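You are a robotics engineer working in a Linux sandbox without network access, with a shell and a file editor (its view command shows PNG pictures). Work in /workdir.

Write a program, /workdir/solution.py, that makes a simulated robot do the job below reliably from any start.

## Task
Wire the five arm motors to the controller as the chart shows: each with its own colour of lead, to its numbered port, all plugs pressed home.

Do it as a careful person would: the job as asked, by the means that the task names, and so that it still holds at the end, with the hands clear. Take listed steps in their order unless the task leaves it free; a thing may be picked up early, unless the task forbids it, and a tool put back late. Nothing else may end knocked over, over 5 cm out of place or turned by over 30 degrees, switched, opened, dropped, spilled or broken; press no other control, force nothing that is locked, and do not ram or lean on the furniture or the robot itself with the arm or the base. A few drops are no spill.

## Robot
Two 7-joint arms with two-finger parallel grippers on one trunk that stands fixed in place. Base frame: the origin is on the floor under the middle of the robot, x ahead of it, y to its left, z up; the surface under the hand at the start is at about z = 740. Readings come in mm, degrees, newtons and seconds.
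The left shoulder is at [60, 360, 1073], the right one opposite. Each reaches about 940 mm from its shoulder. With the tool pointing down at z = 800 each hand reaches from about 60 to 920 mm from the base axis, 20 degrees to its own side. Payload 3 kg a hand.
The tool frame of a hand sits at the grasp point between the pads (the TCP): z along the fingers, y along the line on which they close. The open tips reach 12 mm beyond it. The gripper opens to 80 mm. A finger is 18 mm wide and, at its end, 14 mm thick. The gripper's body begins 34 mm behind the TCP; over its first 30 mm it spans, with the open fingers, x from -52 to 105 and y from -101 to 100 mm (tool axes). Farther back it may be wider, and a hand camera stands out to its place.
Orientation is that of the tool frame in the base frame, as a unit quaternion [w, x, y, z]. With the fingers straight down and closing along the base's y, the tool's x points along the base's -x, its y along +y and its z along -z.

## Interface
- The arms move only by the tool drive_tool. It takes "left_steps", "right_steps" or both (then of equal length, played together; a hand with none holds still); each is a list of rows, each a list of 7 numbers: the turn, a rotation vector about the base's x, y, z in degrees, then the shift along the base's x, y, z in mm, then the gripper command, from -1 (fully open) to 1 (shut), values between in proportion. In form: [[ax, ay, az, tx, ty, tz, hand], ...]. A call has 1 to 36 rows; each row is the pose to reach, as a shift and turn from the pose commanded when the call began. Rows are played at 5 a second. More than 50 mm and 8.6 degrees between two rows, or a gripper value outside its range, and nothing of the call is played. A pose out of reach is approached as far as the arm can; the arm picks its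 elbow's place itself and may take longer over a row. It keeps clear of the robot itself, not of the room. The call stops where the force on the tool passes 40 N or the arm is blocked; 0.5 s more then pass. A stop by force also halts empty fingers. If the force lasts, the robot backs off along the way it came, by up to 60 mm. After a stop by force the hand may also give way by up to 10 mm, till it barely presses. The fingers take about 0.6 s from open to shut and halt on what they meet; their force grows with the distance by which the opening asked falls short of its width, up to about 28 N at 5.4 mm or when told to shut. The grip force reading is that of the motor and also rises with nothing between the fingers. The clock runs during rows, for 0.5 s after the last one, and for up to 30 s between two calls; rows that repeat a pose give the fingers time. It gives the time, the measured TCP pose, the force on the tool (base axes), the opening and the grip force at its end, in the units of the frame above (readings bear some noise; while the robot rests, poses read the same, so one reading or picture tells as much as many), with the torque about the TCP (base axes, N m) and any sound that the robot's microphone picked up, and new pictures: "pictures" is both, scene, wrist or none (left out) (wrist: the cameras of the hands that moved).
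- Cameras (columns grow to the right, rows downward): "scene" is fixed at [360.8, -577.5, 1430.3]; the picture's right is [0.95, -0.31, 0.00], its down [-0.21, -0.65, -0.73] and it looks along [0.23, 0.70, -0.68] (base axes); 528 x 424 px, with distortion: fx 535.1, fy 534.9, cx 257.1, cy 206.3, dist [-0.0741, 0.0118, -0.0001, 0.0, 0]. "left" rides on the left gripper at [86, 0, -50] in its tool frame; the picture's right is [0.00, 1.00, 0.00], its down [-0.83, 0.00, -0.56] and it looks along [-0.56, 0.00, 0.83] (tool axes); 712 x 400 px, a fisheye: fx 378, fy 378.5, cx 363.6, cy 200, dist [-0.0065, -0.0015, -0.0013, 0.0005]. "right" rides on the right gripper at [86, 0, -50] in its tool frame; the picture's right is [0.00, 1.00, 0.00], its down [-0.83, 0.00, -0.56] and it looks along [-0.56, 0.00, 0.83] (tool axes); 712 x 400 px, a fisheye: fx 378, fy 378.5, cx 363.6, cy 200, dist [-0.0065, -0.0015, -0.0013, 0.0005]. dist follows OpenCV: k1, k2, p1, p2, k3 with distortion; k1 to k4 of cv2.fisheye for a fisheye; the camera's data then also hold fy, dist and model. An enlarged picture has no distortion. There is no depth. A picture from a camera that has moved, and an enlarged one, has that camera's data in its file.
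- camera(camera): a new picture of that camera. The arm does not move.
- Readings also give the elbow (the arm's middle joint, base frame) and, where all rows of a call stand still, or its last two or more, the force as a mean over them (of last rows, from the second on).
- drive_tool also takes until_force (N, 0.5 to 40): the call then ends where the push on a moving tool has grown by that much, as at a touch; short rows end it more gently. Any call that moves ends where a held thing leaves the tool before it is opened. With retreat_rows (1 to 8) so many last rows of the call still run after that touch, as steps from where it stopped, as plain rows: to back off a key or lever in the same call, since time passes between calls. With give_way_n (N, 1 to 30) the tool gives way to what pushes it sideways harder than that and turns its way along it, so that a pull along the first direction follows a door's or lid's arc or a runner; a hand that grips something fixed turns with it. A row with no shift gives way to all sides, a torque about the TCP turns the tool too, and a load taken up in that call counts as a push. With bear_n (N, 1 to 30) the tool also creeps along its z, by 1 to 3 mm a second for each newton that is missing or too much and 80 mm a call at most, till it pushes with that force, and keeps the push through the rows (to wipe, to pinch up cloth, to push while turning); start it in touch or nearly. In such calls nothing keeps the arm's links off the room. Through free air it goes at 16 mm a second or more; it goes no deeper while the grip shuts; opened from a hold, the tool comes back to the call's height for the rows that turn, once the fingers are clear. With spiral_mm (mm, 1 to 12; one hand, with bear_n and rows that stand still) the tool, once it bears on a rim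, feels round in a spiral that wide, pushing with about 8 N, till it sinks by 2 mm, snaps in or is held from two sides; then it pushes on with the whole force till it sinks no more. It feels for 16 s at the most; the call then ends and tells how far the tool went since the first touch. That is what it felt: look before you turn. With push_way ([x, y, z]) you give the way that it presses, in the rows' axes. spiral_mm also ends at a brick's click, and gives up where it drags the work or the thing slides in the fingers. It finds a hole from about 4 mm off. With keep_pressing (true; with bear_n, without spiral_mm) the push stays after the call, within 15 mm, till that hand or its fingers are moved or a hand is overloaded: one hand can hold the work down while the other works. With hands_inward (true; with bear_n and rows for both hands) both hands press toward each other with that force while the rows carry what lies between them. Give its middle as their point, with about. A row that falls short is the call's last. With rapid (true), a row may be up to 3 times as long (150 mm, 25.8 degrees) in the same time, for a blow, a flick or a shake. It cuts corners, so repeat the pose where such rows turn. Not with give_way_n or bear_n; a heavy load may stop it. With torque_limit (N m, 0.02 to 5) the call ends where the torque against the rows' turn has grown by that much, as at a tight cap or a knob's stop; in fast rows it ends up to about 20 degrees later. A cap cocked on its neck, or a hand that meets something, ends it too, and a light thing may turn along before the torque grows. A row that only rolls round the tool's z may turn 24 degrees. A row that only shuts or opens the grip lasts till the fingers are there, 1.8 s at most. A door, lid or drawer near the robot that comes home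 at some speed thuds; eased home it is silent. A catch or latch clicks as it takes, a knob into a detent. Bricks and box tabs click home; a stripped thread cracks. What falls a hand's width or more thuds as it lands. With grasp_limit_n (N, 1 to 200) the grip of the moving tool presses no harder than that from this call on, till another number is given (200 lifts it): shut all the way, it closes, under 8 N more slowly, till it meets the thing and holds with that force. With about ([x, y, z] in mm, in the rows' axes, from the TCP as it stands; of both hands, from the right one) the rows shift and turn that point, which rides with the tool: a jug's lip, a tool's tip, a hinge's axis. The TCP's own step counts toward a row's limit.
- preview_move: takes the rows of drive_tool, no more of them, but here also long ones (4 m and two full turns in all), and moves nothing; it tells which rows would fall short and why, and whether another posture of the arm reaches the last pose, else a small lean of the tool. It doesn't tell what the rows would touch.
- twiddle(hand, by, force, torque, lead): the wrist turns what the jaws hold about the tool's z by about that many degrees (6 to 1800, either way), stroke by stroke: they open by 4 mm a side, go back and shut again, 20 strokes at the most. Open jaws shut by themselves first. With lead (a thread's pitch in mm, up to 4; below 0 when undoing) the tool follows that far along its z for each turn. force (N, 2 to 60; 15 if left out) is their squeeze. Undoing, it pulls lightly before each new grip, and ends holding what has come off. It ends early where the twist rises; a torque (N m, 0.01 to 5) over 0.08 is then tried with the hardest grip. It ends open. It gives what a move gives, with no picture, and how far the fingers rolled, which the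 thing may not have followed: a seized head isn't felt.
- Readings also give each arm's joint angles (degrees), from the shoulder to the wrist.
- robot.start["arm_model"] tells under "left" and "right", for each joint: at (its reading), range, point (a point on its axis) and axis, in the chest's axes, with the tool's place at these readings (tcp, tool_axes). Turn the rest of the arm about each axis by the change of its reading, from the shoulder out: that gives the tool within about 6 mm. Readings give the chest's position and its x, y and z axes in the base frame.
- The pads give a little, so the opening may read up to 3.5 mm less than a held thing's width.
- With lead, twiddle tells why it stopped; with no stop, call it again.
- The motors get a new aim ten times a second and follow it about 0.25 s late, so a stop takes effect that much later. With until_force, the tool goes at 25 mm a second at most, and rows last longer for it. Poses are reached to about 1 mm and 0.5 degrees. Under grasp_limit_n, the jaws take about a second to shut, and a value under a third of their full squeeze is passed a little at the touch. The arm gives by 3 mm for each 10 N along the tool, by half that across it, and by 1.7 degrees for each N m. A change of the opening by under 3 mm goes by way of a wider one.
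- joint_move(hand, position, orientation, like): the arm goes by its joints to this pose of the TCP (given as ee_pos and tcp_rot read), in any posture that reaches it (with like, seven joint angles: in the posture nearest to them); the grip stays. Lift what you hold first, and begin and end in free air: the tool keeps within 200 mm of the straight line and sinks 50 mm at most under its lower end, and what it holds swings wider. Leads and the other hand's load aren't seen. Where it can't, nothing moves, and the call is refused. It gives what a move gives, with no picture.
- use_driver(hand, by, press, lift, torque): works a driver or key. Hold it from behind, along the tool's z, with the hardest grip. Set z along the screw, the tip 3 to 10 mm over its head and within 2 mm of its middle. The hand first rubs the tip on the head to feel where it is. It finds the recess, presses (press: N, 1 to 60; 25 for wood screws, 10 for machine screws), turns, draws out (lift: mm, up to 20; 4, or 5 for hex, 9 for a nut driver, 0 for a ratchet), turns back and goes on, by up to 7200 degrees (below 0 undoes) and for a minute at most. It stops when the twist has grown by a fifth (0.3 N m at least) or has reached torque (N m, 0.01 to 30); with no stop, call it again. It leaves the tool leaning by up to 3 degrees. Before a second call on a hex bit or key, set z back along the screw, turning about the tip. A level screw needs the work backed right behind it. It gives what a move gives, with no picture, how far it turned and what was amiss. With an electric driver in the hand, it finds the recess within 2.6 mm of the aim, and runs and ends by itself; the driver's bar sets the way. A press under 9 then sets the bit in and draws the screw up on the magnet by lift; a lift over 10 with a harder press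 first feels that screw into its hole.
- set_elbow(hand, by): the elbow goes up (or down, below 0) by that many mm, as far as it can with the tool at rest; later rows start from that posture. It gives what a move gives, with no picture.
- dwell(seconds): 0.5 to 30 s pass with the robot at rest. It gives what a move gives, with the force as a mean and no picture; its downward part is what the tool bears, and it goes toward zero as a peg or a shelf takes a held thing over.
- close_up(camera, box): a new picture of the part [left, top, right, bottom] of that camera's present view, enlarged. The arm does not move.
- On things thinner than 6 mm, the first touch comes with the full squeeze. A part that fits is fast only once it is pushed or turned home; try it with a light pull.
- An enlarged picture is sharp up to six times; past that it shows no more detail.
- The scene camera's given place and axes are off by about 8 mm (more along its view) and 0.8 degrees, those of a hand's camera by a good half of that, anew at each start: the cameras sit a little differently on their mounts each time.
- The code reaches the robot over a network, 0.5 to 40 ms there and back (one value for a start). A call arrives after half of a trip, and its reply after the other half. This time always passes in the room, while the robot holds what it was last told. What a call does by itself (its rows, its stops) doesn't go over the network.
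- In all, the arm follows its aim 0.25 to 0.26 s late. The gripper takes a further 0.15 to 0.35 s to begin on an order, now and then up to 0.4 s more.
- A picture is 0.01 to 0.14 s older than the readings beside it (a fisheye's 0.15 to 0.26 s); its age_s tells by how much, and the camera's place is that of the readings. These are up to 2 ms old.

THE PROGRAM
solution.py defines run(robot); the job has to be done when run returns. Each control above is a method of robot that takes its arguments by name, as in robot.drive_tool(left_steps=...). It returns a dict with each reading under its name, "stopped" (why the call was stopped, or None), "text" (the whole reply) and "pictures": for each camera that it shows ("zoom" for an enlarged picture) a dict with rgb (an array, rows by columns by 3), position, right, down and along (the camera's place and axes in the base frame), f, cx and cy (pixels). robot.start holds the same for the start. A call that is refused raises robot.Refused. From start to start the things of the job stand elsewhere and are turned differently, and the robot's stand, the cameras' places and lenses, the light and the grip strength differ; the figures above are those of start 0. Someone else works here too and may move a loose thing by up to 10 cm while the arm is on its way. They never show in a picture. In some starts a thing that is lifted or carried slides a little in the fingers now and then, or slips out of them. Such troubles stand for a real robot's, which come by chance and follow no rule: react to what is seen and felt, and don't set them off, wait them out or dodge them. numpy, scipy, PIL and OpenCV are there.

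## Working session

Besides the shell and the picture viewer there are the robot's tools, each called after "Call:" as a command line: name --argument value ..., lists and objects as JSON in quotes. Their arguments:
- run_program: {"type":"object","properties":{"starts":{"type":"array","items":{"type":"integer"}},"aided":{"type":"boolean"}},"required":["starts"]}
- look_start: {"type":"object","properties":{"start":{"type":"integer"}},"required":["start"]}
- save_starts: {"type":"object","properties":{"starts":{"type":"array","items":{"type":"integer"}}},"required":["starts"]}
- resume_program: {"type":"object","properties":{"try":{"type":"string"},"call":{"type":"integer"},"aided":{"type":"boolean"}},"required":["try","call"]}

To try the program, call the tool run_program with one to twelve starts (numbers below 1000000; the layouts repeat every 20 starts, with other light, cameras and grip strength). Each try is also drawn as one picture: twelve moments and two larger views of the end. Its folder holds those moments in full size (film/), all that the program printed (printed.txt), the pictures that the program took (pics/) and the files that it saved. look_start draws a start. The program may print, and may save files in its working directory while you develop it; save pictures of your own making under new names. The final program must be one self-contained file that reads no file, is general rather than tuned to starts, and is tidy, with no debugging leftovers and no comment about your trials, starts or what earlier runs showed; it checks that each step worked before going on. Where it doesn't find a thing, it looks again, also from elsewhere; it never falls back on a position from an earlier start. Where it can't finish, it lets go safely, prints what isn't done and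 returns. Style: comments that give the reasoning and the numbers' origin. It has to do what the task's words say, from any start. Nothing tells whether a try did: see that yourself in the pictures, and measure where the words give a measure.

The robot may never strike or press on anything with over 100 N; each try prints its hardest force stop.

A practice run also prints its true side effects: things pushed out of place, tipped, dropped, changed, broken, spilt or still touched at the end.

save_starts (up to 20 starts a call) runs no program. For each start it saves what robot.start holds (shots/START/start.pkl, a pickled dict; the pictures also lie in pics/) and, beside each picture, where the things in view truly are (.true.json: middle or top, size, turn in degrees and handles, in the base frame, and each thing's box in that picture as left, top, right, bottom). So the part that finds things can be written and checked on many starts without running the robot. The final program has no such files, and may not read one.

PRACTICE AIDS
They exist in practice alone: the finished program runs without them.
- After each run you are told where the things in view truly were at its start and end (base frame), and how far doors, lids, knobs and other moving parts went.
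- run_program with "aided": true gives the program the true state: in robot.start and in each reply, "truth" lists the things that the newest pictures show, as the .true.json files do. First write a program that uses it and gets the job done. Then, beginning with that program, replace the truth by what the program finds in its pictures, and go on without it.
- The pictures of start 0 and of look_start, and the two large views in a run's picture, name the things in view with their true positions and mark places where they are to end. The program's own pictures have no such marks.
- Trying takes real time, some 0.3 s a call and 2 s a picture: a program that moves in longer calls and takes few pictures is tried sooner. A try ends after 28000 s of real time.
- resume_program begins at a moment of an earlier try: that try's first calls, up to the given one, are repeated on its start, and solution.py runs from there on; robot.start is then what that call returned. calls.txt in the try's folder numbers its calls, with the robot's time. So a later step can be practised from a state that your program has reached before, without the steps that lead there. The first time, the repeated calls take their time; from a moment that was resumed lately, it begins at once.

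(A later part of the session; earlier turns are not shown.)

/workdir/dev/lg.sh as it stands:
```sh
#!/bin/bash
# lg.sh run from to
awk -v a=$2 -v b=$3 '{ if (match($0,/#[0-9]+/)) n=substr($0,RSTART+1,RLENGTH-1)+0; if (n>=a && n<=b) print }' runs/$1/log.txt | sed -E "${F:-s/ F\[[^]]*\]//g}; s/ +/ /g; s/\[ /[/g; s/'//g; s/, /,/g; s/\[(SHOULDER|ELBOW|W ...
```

Call:
run_program --starts '[204,211,216,217,220,207]'

```text
start 204: the program ran to its end; ended at 612 s after 333 calls; force stops 0; side effects: none; picture: runs/039_start204/film.png
truly, at the start (base frame, mm): red motor lead middle [659.0, 269.0, 743.0]; red plug middle [632.0, 189.0, 746.0], turned -4.0 degrees; red plug middle [676.0, 186.0, 746.0], turned -4.0 degrees; yellow motor lead middle [686.0, -317.0, 743.0]; yellow plug middle [652.0, -238.0, 746.0], turned 8.0 degrees; yellow plug middle [696.0, -232.0, 746.0], turned 8.0 degrees; green motor lead middle [556.0, 299.0, 743.0]; green plug middle [522.0, 221.0, 746.0], turned -8.0 degrees; green plug middle [565.0, 214.0, 746.0], turned -8.0 degrees; blue motor lead middle [460.0, -280.0, 743.0]; blue plug middle [462.0, -196.0, 746.0], turned -17.0 degrees; blue plug middle [504.0, -208.0, 746.0], turned -17.0 degrees; white motor lead middle [774.0, 249.0, 743.0]; white plug middle [765.0, 165.0, 746.0], turned 9.0 degrees; white plug middle [809.0, 172.0, 746.0], turned 9.0 degrees; wiring chart middle [857.0, -96.0, 873.0], turned -98.0 degrees
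truly, at the end (base frame, mm): red motor lead middle [627.0, 70.0, 867.0]; red plug middle [581.0, 114.0, 798.0], turned -90.0 degrees; red plug middle [690.0, 52.0, 798.0], turned -90.0 degrees; yellow motor lead middle [649.0, 8.0, 844.0]; yellow plug middle [581.0, 52.0, 798.0], turned 89.0 degrees; yellow plug middle [690.0, -71.0, 798.0], turned 90.0 degrees; green motor lead middle [623.0, 56.0, 842.0]; green plug middle [690.0, 114.0, 798.0], turned -90.0 degrees; green plug middle [581.0, -10.0, 798.0], turned -89.0 degrees; blue motor lead middle [618.0, -114.0, 841.0]; blue plug middle [690.0, -133.0, 798.0], turned 90.0 degrees; blue plug middle [581.0, -72.0, 798.0], turned 90.0 degrees; white motor lead middle [643.0, -75.0, 860.0]; white plug middle [581.0, -134.0, 798.0], turned 88.0 degrees; white plug middle [690.0, -9.0, 798.0], turned -90.0 degrees; rumpled club t-shirt middle [610.0, -521.0, 777.0]
  calibrated (array([581.6, -10.1, 789.8]), np.float64(0.09), {'left': array([  2.5,  -3.1, -11.4,  -0.3,   0.4,   0.3]), 'right': array([-0.5,  6.3,  1.3, -0.3,  0.4, -0. ])}) from [570.7  -5.3 790. ] in 1.5s
  chart [767.2 -84.4 739.8] WAr2 SHy4 ELg1 WRb5 GRw3
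white lead: the plug hangs too crooked
REGROUP #162 t288.0 white setbacks 1 afresh False {'left': None, 'right': 'any'} ['ELBOW', '1', '4', 'SHOULDER']
   NOTE #209 ['the left tool went since the first touch: [-0.3, 0.7, -6.3]', 'heard: snap', 'stopped in row 5 (left hand): it sank and bears again, or is held from two sides; the commanded pose is now the measured one']
   NOTE #316 ['the left tool went since the first touch: [-0.1, 0.1, -5.9]', 'heard: snap', 'stopped in row 5 (left hand): it sank and bears again, or is held from two sides; the commanded pose is now the measured one']
Done: SHOULDER by the yellow lead to port 4
Done: ELBOW by the green lead to port 1
Done: GRIPPER by the white lead to port 3
Done: WAIST by the red lead to port 2
Done: WRIST by the blue lead to port 5
END #333 t612.2 real 1770s cpu 82s ['1', '2', '3', '4', '5', 'ELBOW', 'GRIPPER', 'SHOULDER', 'WAIST', 'WRIST']

start 211: the program ran to its end; ended at 633 s after 355 calls; force stops 0; side effects: none; picture: runs/039_start211/film.png
truly, at the start (base frame, mm): red motor lead middle [711.0, 305.0, 743.0]; red plug middle [686.0, 224.0, 746.0], turned -2.0 degrees; red plug middle [730.0, 223.0, 746.0], turned -2.0 degrees; yellow motor lead middle [708.0, -321.0, 743.0]; yellow plug middle [704.0, -236.0, 746.0], turned -13.0 degrees; yellow plug middle [747.0, -246.0, 746.0], turned -13.0 degrees; green motor lead middle [561.0, 281.0, 743.0]; green plug middle [522.0, 205.0, 746.0], turned -12.0 degrees; green plug middle [566.0, 196.0, 746.0], turned -12.0 degrees; blue motor lead middle [650.0, -312.0, 743.0]; blue plug middle [608.0, -238.0, 746.0], turned 14.0 degrees; blue plug middle [651.0, -227.0, 746.0], turned 17.0 degrees; white motor lead middle [840.0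, 309.0, 743.0]; white plug middle [812.0, 229.0, 746.0], turned -4.0 degrees; white plug middle [856.0, 226.0, 746.0], turned -4.0 degrees; wiring chart middle [902.0, -82.0, 873.0], turned -91.0 degrees
truly, at the end (base frame, mm): red motor lead middle [677.0, 72.0, 868.0]; red plug middle [631.0, 114.0, 798.0], turned -89.0 degrees; red plug middle [740.0, 52.0, 798.0], turned -91.0 degrees; yellow motor lead middle [700.0, 5.0, 847.0]; yellow plug middle [631.0, 52.0, 798.0], turned 90.0 degrees; yellow plug middle [740.0, -71.0, 798.0], turned 90.0 degrees; green motor lead middle [672.0, 56.0, 841.0]; green plug middle [740.0, 114.0, 798.0], turned -90.0 degrees; green plug middle [631.0, -10.0, 798.0], turned -90.0 degrees; blue motor lead middle [674.0, -99.0, 831.0]; blue plug middle [740.0, -133.0, 798.0], turned 90.0 degrees; blue plug middle [631.0, -72.0, 798.0], turned 90.0 degrees; white motor lead middle [699.0, -83.0, 830.0]; white plug middle [740.0, -10.0, 798.0], turned -90.0 degrees; white plug middle [631.0, -134.0, 798.0], turned 90.0 degrees; rumpled club t-shirt middle [660.0, -521.0, 777.0]
  calibrated (array([631. , -10.5, 789.8]), np.float64(-0.01), {'left': array([ 4.5, -1.4,  3.1, -0.1, -0. ,  0.4]), 'right': array([  0. ,   1.3, -12.5,  -0.1,  -0. ,   0.1])}) from [630.7 -18.7 790. ] in 1.5s
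  chart [813.2 -82.5 739.8] WAr2 SHy4 ELg1 WRb5 GRw3
   NOTE #110 ['stopped in row 20 (right hand): the held thing left the tool; the commanded pose is now the measured one']
green lead: a plug slipped from the fingers
REGROUP #110 t183.5 green setbacks 1 afresh False {'left': 'rear', 'right': 'slant'} ['SHOULDER', '4']
   NOTE #171 ['the left forearm leant on something, up to 39 N', 'stopped in row 1 (left hand): the arm was blocked (forearm on something outside); the commanded pose is now the measured one']
white lead: stopped in row 1 (left hand): the arm was blocked (forearm on something outside); the commanded pose is now the measured one
REGROUP #172 t314.1 white setbacks 1 afresh False {'left': None, 'right': 'any'} ['SHOULDER', '1', 'ELBOW', '4']
  home #341 green [740.  113.5 789.8] 1.1695116270508379
Done: SHOULDER by the yellow lead to port 4
Done: ELBOW by the green lead to port 1
Done: GRIPPER by the white lead to port 3
Done: WAIST by the red lead to port 2
Done: WRIST by the blue lead to port 5
END #355 t632.8 real 1744s cpu 82s ['1', '2', '3', '4', '5', 'ELBOW', 'GRIPPER', 'SHOULDER', 'WAIST', 'WRIST']

start 216: the program ran to its end; ended at 591 s after 323 calls; force stops 0; side effects: none; picture: runs/039_start216/film.png
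truly, at the start (base frame, mm): red motor lead middle [619.0, 350.0, 743.0]; red plug middle [622.0, 265.0, 746.0], turned 17.0 degrees; red plug middle [664.0, 278.0, 746.0], turned 17.0 degrees; yellow motor lead middle [687.0, -235.0, 743.0]; yellow plug middle [656.0, -156.0, 746.0], turned 6.0 degrees; yellow plug middle [700.0, -151.0, 746.0], turned 6.0 degrees; green motor lead middle [541.0, 358.0, 743.0]; green plug middle [523.0, 275.0, 746.0], turned 3.0 degrees; green plug middle [567.0, 277.0, 746.0], turned 3.0 degrees; blue motor lead middle [481.0, -200.0, 743.0]; blue plug middle [508.0, -120.0, 746.0], turned -34.0 degrees; blue plug middle [545.0, -145.0, 746.0], turned -34.0 degrees; white motor lead middle [789.0, 295.0, 743.0]; white plug middle [773.0, 211.0, 746.0], turned 5.0 degrees; white plug middle [817.0, 215.0, 746.0], turned 5.0 degrees; wiring chart middle [881.0, -57.0, 873.0], turned -103.0 degrees
truly, at the end (base frame, mm): red motor lead middle [635.0, 131.0, 818.0]; red plug middle [690.0, 102.0, 798.0], turned -90.0 degrees; red plug middle [581.0, 164.0, 798.0], turned -90.0 degrees; yellow motor lead middle [646.0, 50.0, 824.0]; yellow plug middle [690.0, -22.0, 798.0], turned 90.0 degrees; yellow plug middle [581.0, 102.0, 798.0], turned -90.0 degrees; green motor lead middle [648.0, 87.0, 846.0]; green plug middle [581.0, 40.0, 798.0], turned -89.0 degrees; green plug middle [690.0, 164.0, 798.0], turned -90.0 degrees; blue motor lead middle [620.0, -64.0, 841.0]; blue plug middle [690.0, -84.0, 798.0], turned 90.0 degrees; blue plug middle [581.0, -22.0, 798.0], turned 90.0 degrees; white motor lead middle [638.0, -24.0, 861.0]; white plug middle [581.0, -84.0, 798.0], turned -89.0 degrees; white plug middle [690.0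, 40.0, 798.0], turned -90.0 degrees; rumpled club t-shirt middle [610.0, -471.0, 777.0]
  calibrated (array([581.3,  39.7, 789.9]), np.float64(-0.04), {'left': array([-0.9,  5.6, -3.5,  0. , -0.2,  0.1]), 'right': array([ 3.9,  4.4, -2.2,  0. ,  0.5, -0.2])}) from [577.3  25.3 790. ] in 1.4s
  chart [790.2 -39.2 739.9] WAr2 SHy4 ELg1 WRb5 GRw3
Done: SHOULDER by the yellow lead to port 4
Done: ELBOW by the green lead to port 1
Done: GRIPPER by the white lead to port 3
Done: WAIST by the red lead to port 2
Done: WRIST by the blue lead to port 5
END #323 t591.1 real 1670s cpu 76s ['1', '2', '3', '4', '5', 'ELBOW', 'GRIPPER', 'SHOULDER', 'WAIST', 'WRIST']

start 217: the program ran to its end; ended at 613 s after 346 calls; force stops 0; side effects: none; picture: runs/039_start217/film.png
truly, at the start (base frame, mm): red motor lead middle [676.0, 365.0, 743.0]; red plug middle [678.0, 280.0, 746.0], turned 17.0 degrees; red plug middle [720.0, 292.0, 746.0], turned 16.0 degrees; yellow motor lead middle [791.0, -263.0, 743.0]; yellow plug middle [767.0, -181.0, 746.0], turned 1.0 degrees; yellow plug middle [811.0, -181.0, 746.0], turned 1.0 degrees; green motor lead middle [509.0, 213.0, 743.0]; green plug middle [496.0, 129.0, 746.0], turned 6.0 degrees; green plug middle [539.0, 133.0, 746.0], turned 6.0 degrees; blue motor lead middle [490.0, -129.0, 743.0]; blue plug middle [484.0, -44.0, 746.0], turned -11.0 degrees; blue plug middle [527.0, -53.0, 746.0], turned -11.0 degrees; white motor lead middle [782.0, 290.0, 743.0]; white plug middle [792.0, 206.0, 746.0], turned 22.0 degrees; white plug middle [833.0, 222.0, 746.0], turned 22.0 degrees; rumpled club t-shirt middle [660.0, -471.0, 777.0]
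truly, at the end (base frame, mm): red motor lead middle [686.0, 134.0, 821.0]; red plug middle [740.0, 102.0, 798.0], turned -91.0 degrees; red plug middle [631.0, 165.0, 798.0], turned -89.0 degrees; yellow motor lead middle [696.0, 51.0, 825.0]; yellow plug middle [740.0, -22.0, 798.0], turned 90.0 degrees; yellow plug middle [631.0, 102.0, 798.0], turned -89.0 degrees; green motor lead middle [695.0, 92.0, 848.0]; green plug middle [631.0, 41.0, 798.0], turned -90.0 degrees; green plug middle [740.0, 164.0, 798.0], turned -90.0 degrees; blue motor lead middle [693.0, -37.0, 866.0]; blue plug middle [631.0, -22.0, 798.0], turned 90.0 degrees; blue plug middle [740.0, -83.0, 798.0], turned 90.0 degrees; white motor lead middle [681.0, -23.0, 821.0]; white plug middle [740.0, 40.0, 798.0], turned -90.0 degrees; white plug middle [631.0, -84.0, 798.0], turned -90.0 degrees; rumpled club t-shirt middle [660.0, -471.0, 777.0]
  calibrated (array([631.4,  40.3, 789.9]), np.float64(0.02), {'left': array([ 0.6,  1.3,  9.8,  0.1,  0.1, -0.3]), 'right': array([ 5.5,  3.7, -0.4, -0.1, -0.3,  0.3])}) from [628.   37.3 790. ] in 1.4s
  chart [850.3 -79.6 739.9] WAr2 SHy4 ELg1 WRb5 GRw3
Done: SHOULDER by the yellow lead to port 4
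Done: ELBOW by the green lead to port 1
Done: GRIPPER by the white lead to port 3
Done: WAIST by the red lead to port 2
Done: WRIST by the blue lead to port 5
END #346 t613.5 real 1680s cpu 88s ['1', '2', '3', '4', '5', 'ELBOW', 'GRIPPER', 'SHOULDER', 'WAIST', 'WRIST']

start 220: the program ran to its end; ended at 627 s after 357 calls; force stops 0; side effects: none; picture: runs/039_start220/film.png
truly, at the start (base frame, mm): red motor lead middle [683.0, 361.0, 743.0]; red plug middle [641.0, 287.0, 746.0], turned -14.0 degrees; red plug middle [684.0, 276.0, 746.0], turned -15.0 degrees; yellow motor lead middle [700.0, -257.0, 743.0]; yellow plug middle [644.0, -193.0, 746.0], turned 26.0 degrees; yellow plug middle [684.0, -174.0, 746.0], turned 26.0 degrees; green motor lead middle [503.0, 362.0, 743.0]; green plug middle [510.0, 277.0, 746.0], turned 21.0 degrees; green plug middle [552.0, 293.0, 746.0], turned 20.0 degrees; blue motor lead middle [529.0, -159.0, 743.0]; blue plug middle [465.0, -104.0, 746.0], turned 35.0 degrees; blue plug middle [501.0, -79.0, 746.0], turned 35.0 degrees; white motor lead middle [779.0, 315.0, 743.0]; white plug middle [777.0, 230.0, 746.0], turned 14.0 degrees; white plug middle [820.0, 240.0, 746.0], turned 14.0 degrees; wiring chart middle [859.0, -21.0, 873.0], turned -90.0 degrees
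truly, at the end (base frame, mm): red motor lead middle [627.0, 121.0, 867.0]; red plug middle [581.0, 164.0, 798.0], turned -89.0 degrees; red plug middle [690.0, 102.0, 798.0], turned -90.0 degrees; yellow motor lead middle [644.0, 49.0, 822.0]; yellow plug middle [690.0, -22.0, 798.0], turned 90.0 degrees; yellow plug middle [581.0, 102.0, 798.0], turned -90.0 degrees; green motor lead middle [631.0, 101.0, 821.0]; green plug middle [690.0, 164.0, 798.0], turned -90.0 degrees; green plug middle [581.0, 40.0, 798.0], turned -90.0 degrees; blue motor lead middle [645.0, -27.0, 855.0]; blue plug middle [581.0, -22.0, 798.0], turned 89.0 degrees; blue plug middle [690.0, -84.0, 798.0], turned 90.0 degrees; white motor lead middle [630.0, -23.0, 821.0]; white plug middle [690.0, 40.0, 798.0], turned -90.0 degrees; white plug middle [581.0, -84.0, 798.0], turned -90.0 degrees; rumpled club t-shirt middle [610.0, -471.0, 777.0]
  calibrated (array([581.7,  40.5, 789.8]), np.float64(-0.1), {'left': array([-3.2,  0.3, -1. , -0.5, -0.2,  0.6]), 'right': array([-0.3, -4.1, -2.7, -0.2, -0.1,  0.2])}) from [581.3  44.  790. ] in 1.4s
  chart [768.3 -21.3 739.8] WAr2 SHy4 ELg1 WRb5 GRw3
Done: SHOULDER by the yellow lead to port 4
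Done: ELBOW by the green lead to port 1
Done: GRIPPER by the white lead to port 3
Done: WAIST by the red lead to port 2
Done: WRIST by the blue lead to port 5
END #357 t627.3 real 1720s cpu 87s ['1', '2', '3', '4', '5', 'ELBOW', 'GRIPPER', 'SHOULDER', 'WAIST', 'WRIST']

start 207: the program ran to its end; ended at 596 s after 330 calls; force stops 0; side effects: none; picture: runs/039_start207/film.png
truly, at the start (base frame, mm): red motor lead middle [695.0, 298.0, 743.0]; red plug middle [641.0, 232.0, 746.0], turned -24.0 degrees; red plug middle [681.0, 214.0, 746.0], turned -24.0 degrees; yellow motor lead middle [716.0, -272.0, 743.0]; yellow plug middle [687.0, -192.0, 746.0], turned 5.0 degrees; yellow plug middle [731.0, -189.0, 746.0], turned 5.0 degrees; green motor lead middle [557.0, 323.0, 743.0]; green plug middle [549.0, 238.0, 746.0], turned 9.0 degrees; green plug middle [592.0, 246.0, 746.0], turned 9.0 degrees; blue motor lead middle [508.0, -257.0, 743.0]; blue plug middle [462.0, -185.0, 746.0], turned 18.0 degrees; blue plug middle [504.0, -172.0, 746.0], turned 18.0 degrees; white motor lead middle [800.0, 218.0, 743.0]; white plug middle [749.0, 150.0, 746.0], turned -22.0 degrees; white plug middle [790.0, 134.0, 746.0], turned -22.0 degrees; wiring chart middle [928.0, -75.0, 873.0], turned -88.0 degrees
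truly, at the end (base frame, mm): red motor lead middle [627.0, 70.0, 867.0]; red plug middle [581.0, 114.0, 798.0], turned -90.0 degrees; red plug middle [690.0, 52.0, 798.0], turned -90.0 degrees; yellow motor lead middle [645.0, -1.0, 855.0]; yellow plug middle [581.0, 52.0, 798.0], turned 90.0 degrees; yellow plug middle [690.0, -72.0, 798.0], turned 90.0 degrees; green motor lead middle [622.0, 57.0, 843.0]; green plug middle [690.0, 114.0, 798.0], turned -90.0 degrees; green plug middle [581.0, -10.0, 798.0], turned -89.0 degrees; blue motor lead middle [642.0, -89.0, 866.0]; blue plug middle [581.0, -72.0, 798.0], turned 90.0 degrees; blue plug middle [690.0, -134.0, 798.0], turned 90.0 degrees; white motor lead middle [648.0, -83.0, 833.0]; white plug middle [690.0, -10.0, 798.0], turned -90.0 degrees; white plug middle [581.0, -134.0, 798.0], turned 90.0 degrees; rumpled club t-shirt middle [610.0, -521.0, 777.0]
  calibrated (array([581.4, -10.5, 789.9]), np.float64(-0.15), {'left': array([-3.5,  3.9,  4. ,  0. ,  0.1,  0. ]), 'right': array([-2.8, -0.9,  0.2, -0.1,  0.1,  0. ])}) from [580.   -9.3 790. ] in 1.6s
  chart [834.7 -80.6 739.9] WAr2 SHy4 ELg1 WRb5 GRw3
Done: SHOULDER by the yellow lead to port 4
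Done: ELBOW by the green lead to port 1
Done: GRIPPER by the white lead to port 3
Done: WAIST by the red lead to port 2
Done: WRIST by the blue lead to port 5
END #330 t596.0 real 1581s cpu 86s ['1', '2', '3', '4', '5', 'ELBOW', 'GRIPPER', 'SHOULDER', 'WAIST', 'WRIST']
```

```bash
cd /workdir; W=250 F='s/xxx//' bash dev/lg.sh 039_start211 158 182; echo; W=250 F='s/xxx//' bash dev/lg.sh 039_start211 105 114; echo; W=250 bash dev/lg.sh 039_start204 152 170
```

```text
 #158 t286.4 n8 r [486.6,-8.6,988.7] F[0.5,-0.2,0.9] w53.7 q[10 14 10 137 106 79 -161] e-320
 #159 t287.7 n1 r [486.6,-8.7,988.8] F[0.0,0.8,-0.5] w16.7 q[10 14 10 137 106 79 -161] e-320
STEP #159 t287.7 white {left: any,right: side}  12:50:13
 #160 t291.6 n17 l [480.1,110.6,1119.5] F[0.2,0.3,0.4] w16.1 q[15 -18 6 136 43 56 -92] e356 r [480.0,-49.9,1099.8] F[0.4,0.6,-0.6] w16.7 q[10 -6 26 121 3 65 -56] e-316
 #161 t292.7 n1 l [480.1,110.5,1119.8] F[-0.1,-0.1,-0.6] w40.4 q[15 -18 6 136 43 56 -92] e356
STEP #161 t292.7 white {left: None,right: any}  12:50:29
 #162 t296.6 n17 l [480.2,130.6,1048.0] F[0.1,-0.7,0.2] w54.6 q[17 -8 -8 145 81 69 -133] e361 r [481.2,-62.4,1248.4] F[-0.1,0.5,-0.1] w16.7 q[10 -4 27 96 -6 94 -53] e-313
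 hang #163 0.67 guess [480. 0. 998.] c [543.7 11.9 1009.3] yaw -20 tilt 30 
 hang #164 0.71 guess [480. 0. 998.] c [511.6 -57.4 1008.1] yaw -15 tilt 19 
 hang #165 0.64 guess [480. 0. 998.] c [475.3 -35.9 999.6] yaw -15 tilt 9 
 hang #166 0.75 guess [480. 0. 998.] c [451.8 0.9 998.7] yaw -14 tilt 11 
 hang #167 0.79 guess [480. 0. 998.] c [445.2 27.4 1002.8] yaw -12 tilt 18 
 hang #168 0.78 guess [480. 0. 998.] c [448.2 30.2 1003.3] yaw -12 tilt 17 
 #169 t306.2 n7 l [460.6,85.0,1011.3] F[0.3,0.6,0.3] w54.6 q[19 2 -6 140 79 77 -136] e338
 hang #170 0.54 guess [448.2 30.2 1003.3] c [473.8 48. 1011.5] yaw -82 tilt 61 
 #171 t313.4 n25 l [459.8,84.5,1009.6] F[0.9,0.0,0.5] w54.6 q[-72 29 89 142 60 52 -128] e482 r [480.3,-61.7,1249.2] F[1.4,0.7,0.1] w16.7 q[11 -4 27 96 -6 94 -53] e-313
 NOTE #171 [the left forearm leant on something,up to 39 N,stopped in row 1 (left hand): the arm was blocked (forearm on something outside); the commanded pose is now the measured one]
 #172 t314.1 n1 l [460.9,84.8,1011.6] F[0.2,-0.8,-0.8] w54.6 q[-72 29 89 141 60 52 -128] e482 r [481.3,-61.9,1249.2] F[-0.1,0.5,-0.1] w16.7 q[11 -4 27 95 -6 94 -53] e-312
REGROUP #172 t314.1 white setbacks 1 afresh False {left: None,right: any} 
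 #173 t317.3 n0 joint_move l [460.7,84.9,1011.4] F[0.2,0.5,-0.1] w54.6 q[0 2 13 140 78 76 -136] e342
 #174 t318.4 n1 l [460.7,84.9,1011.4] F[0.1,0.0,0.2] w34.3 q[0 2 13 140 78 76 -136] e342
 #175 t322.3 n17 l [681.8,290.1,1080.3] F[0.4,-0.7,-0.5] w34.3 q[1 13 6 100 -1 67 -82] e347
STEP #175 t322.3 white {left: None,right: any}  12:52:02
 #176 t327.0 n21 l [479.9,131.5,1048.0] F[-0.3,-0.6,-0.3] w54.5 q[1 -8 7 145 82 70 -134] e349 r [507.1,-56.4,1249.5] F[-0.6,-0.4,-0.1] w16.7 q[11 -2 26 94 -9 90 -78] e-309
 hang #177 0.65 guess [480. 0. 998.] c [486.1 5.5 1001.6] yaw 0 tilt 20 
 #178 t330.3 n8 l [484.4,60.9,1011.3] F[0.2,-0.7,-0.6] w54.5 q[7 -1 13 142 95 62 -145] e334
 hang #179 0.80 guess [486.1 5.5 1001.6] c [486.1 13. 1001.6] yaw 8 tilt 20 
 #180 t332.8 n6 l [476.8,67.7,1011.2] F[0.6,0.5,0.5] w54.5 q[8 -5 14 147 105 57 -150] e335
 hang #181 0.81 guess [486.1 13. 1001.6] c [486. 12.4 1001.8] yaw 8 tilt 20 
 #182 t335.7 n8 l [485.5,20.7,994.3] F[-0.6,0.8,-0.4] w54.5 q[11 2 17 142 112 53 -154] e318

 #105 t174.7 n2 r [426.5,46.8,1233.2] F[1.1,-0.6,1.0] w54.6 q[11 -26 28 134 82 42 -82] e-338
 hang #106 0.68 guess [434.8 92.2 1197.2] c [436.1 91.2 1196.6] yaw -18 tilt 13 
 #107 t177.6 n8 r [436.8,88.1,1208.2] F[1.1,-0.4,-0.3] w54.6 q[11 -18 35 129 79 33 -78] e-320
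 #108 t178.9 n1 r [436.9,88.1,1208.0] F[0.2,-0.7,0.2] w16.6 q[11 -18 35 129 79 33 -78] e-320
STEP #108 t178.9 green {left: rear,right: slant}  12:45:40
 held #109 0.69 moved [0.1 0.1 -1.3] [-0.1 -1.6 0.2] c [436.1 89.8 1197.1] yaw -19 tilt 14 
 #110 t183.5 n33 l [596.0,94.8,1183.9] F[-0.4,-0.6,0.6] w16.6 q[11 2 15 101 3 71 -29] e321 r [513.7,65.7,1045.3] F[0.9,1.2,0.4] w0.0 q[11 6 34 126 100 18 -115] e-296
 NOTE #110 [stopped in row 20 (right hand): the held thing left the tool; the commanded pose is now the measured one]
REGROUP #110 t183.5 green setbacks 1 afresh False {left: rear,right: slant} 
 #111 t184.8 n1 r [514.3,64.9,1044.7] F[0.4,-0.2,-0.5] w34.2 q[11 6 34 126 100 18 -115] e-296
 #112 t189.1 n19 r [680.6,-311.4,1079.2] F[-1.0,0.4,0.3] w34.2 q[-7 13 13 101 -3 66 -84] e-362
STEP #112 t189.1 green {left: rear,right: None}  12:46:07
 #113 t194.0 n22 l [454.8,58.5,1397.2] F[-0.6,-0.1,-0.9] w16.6 q[14 -16 15 92 15 87 -34] e341 r [409.1,-38.4,1247.9] F[1.3,0.0,0.2] w54.0 q[9 -39 19 145 90 53 -97] e-355
 hang #114 0.74 guess [440. 90. 1198.] c [425. 90.1 1193.9] yaw 80 tilt 14 

 #152 t270.1 n1 r [451.4,-6.4,989.2] w16.2 q[13 10 9 142 107 79 -145] e-316
STEP #152 t270.1 white {left: any,right: side}  12:49:39
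 #153 t274.1 n17 l [452.3,109.3,1120.4] w15.9 q[16 -23 6 140 43 56 -91] e363 r [452.3,-50.5,1100.6] w16.1 q[10 -10 26 125 5 65 -56] e-322
 #154 t275.2 n1 l [451.9,109.5,1120.2] w40.0 q[16 -23 6 140 43 56 -91] e365
STEP #154 t275.2 white {left: None,right: any}  12:49:59
 #155 t279.1 n17 l [451.4,131.8,1047.2] w54.1 q[20 -13 -10 150 81 67 -134] e370 r [451.4,-61.4,1248.7] w16.1 q[7 -9 30 100 -3 94 -53] e-317
 #156 t280.5 n0 joint_move l [451.6,132.1,1047.2] w54.1 q[-3 -13 12 150 84 72 -134] e342
 hang #157 0.82 guess [451.6 0. 998. ] c [414.2 -24.1 1000.6] yaw 24 tilt 19 
 hang #158 0.78 guess [451.6 0. 998. ] c [444.5 -39.1 999.1] yaw -11 tilt 12 
 hang #159 0.75 guess [451.6 0. 998. ] c [456.9 -33.4 997.9] yaw -6 tilt 10 
 hang #160 0.76 guess [451.6 0. 998. ] c [457.1 -31.5 997.4] yaw -9 tilt 9 
 #161 t288.0 n10 l [463.2,22.7,984.2] w54.1 q[2 17 16 137 98 86 -146] e334
 hang #162 0.71 guess [457.1 -31.5 997.4] c [435.4 -13. 1094.5] yaw -79 tilt 62 
REGROUP #162 t288.0 white setbacks 1 afresh False {left: None,right: any} 
 #163 t291.9 n1 l [463.2,22.8,984.2] w34.1 q[2 17 16 137 98 86 -146] e334
 #164 t296.4 n20 l [631.3,289.1,1079.7] w34.1 q[0 4 7 112 0 64 -83] e350
STEP #164 t296.4 white {left: None,right: any}  12:51:21
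 #165 t301.1 n21 l [451.1,132.0,1047.7] w53.9 q[7 -13 2 150 82 70 -134] e356 r [478.6,-55.5,1249.4] w16.1 q[9 -7 29 99 -7 89 -77] e-316
 hang #166 0.85 guess [451.6 0. 998. ] c [441.6 8.8 997.5] yaw 45 tilt 19 
 hang #167 0.84 guess [451.6 0. 998. ] c [441.6 8.9 997.6] yaw 45 tilt 19 
 #168 t307.8 n18 l [451.0,67.4,1010.5] w53.9 q[12 -5 7 147 94 64 -135] e340 r [435.0,-75.2,1249.3] w16.1 q[6 -11 30 102 0 96 -36] e-320
 hang #169 0.84 guess [452.3 -2.5 997.6] c [448.8 -1.3 998.8] yaw -1 tilt 20 
 #170 t309.5 n2 l [451.5,54.9,1008.7] w53.9 q[13 -3 8 145 92 66 -133] e336
```

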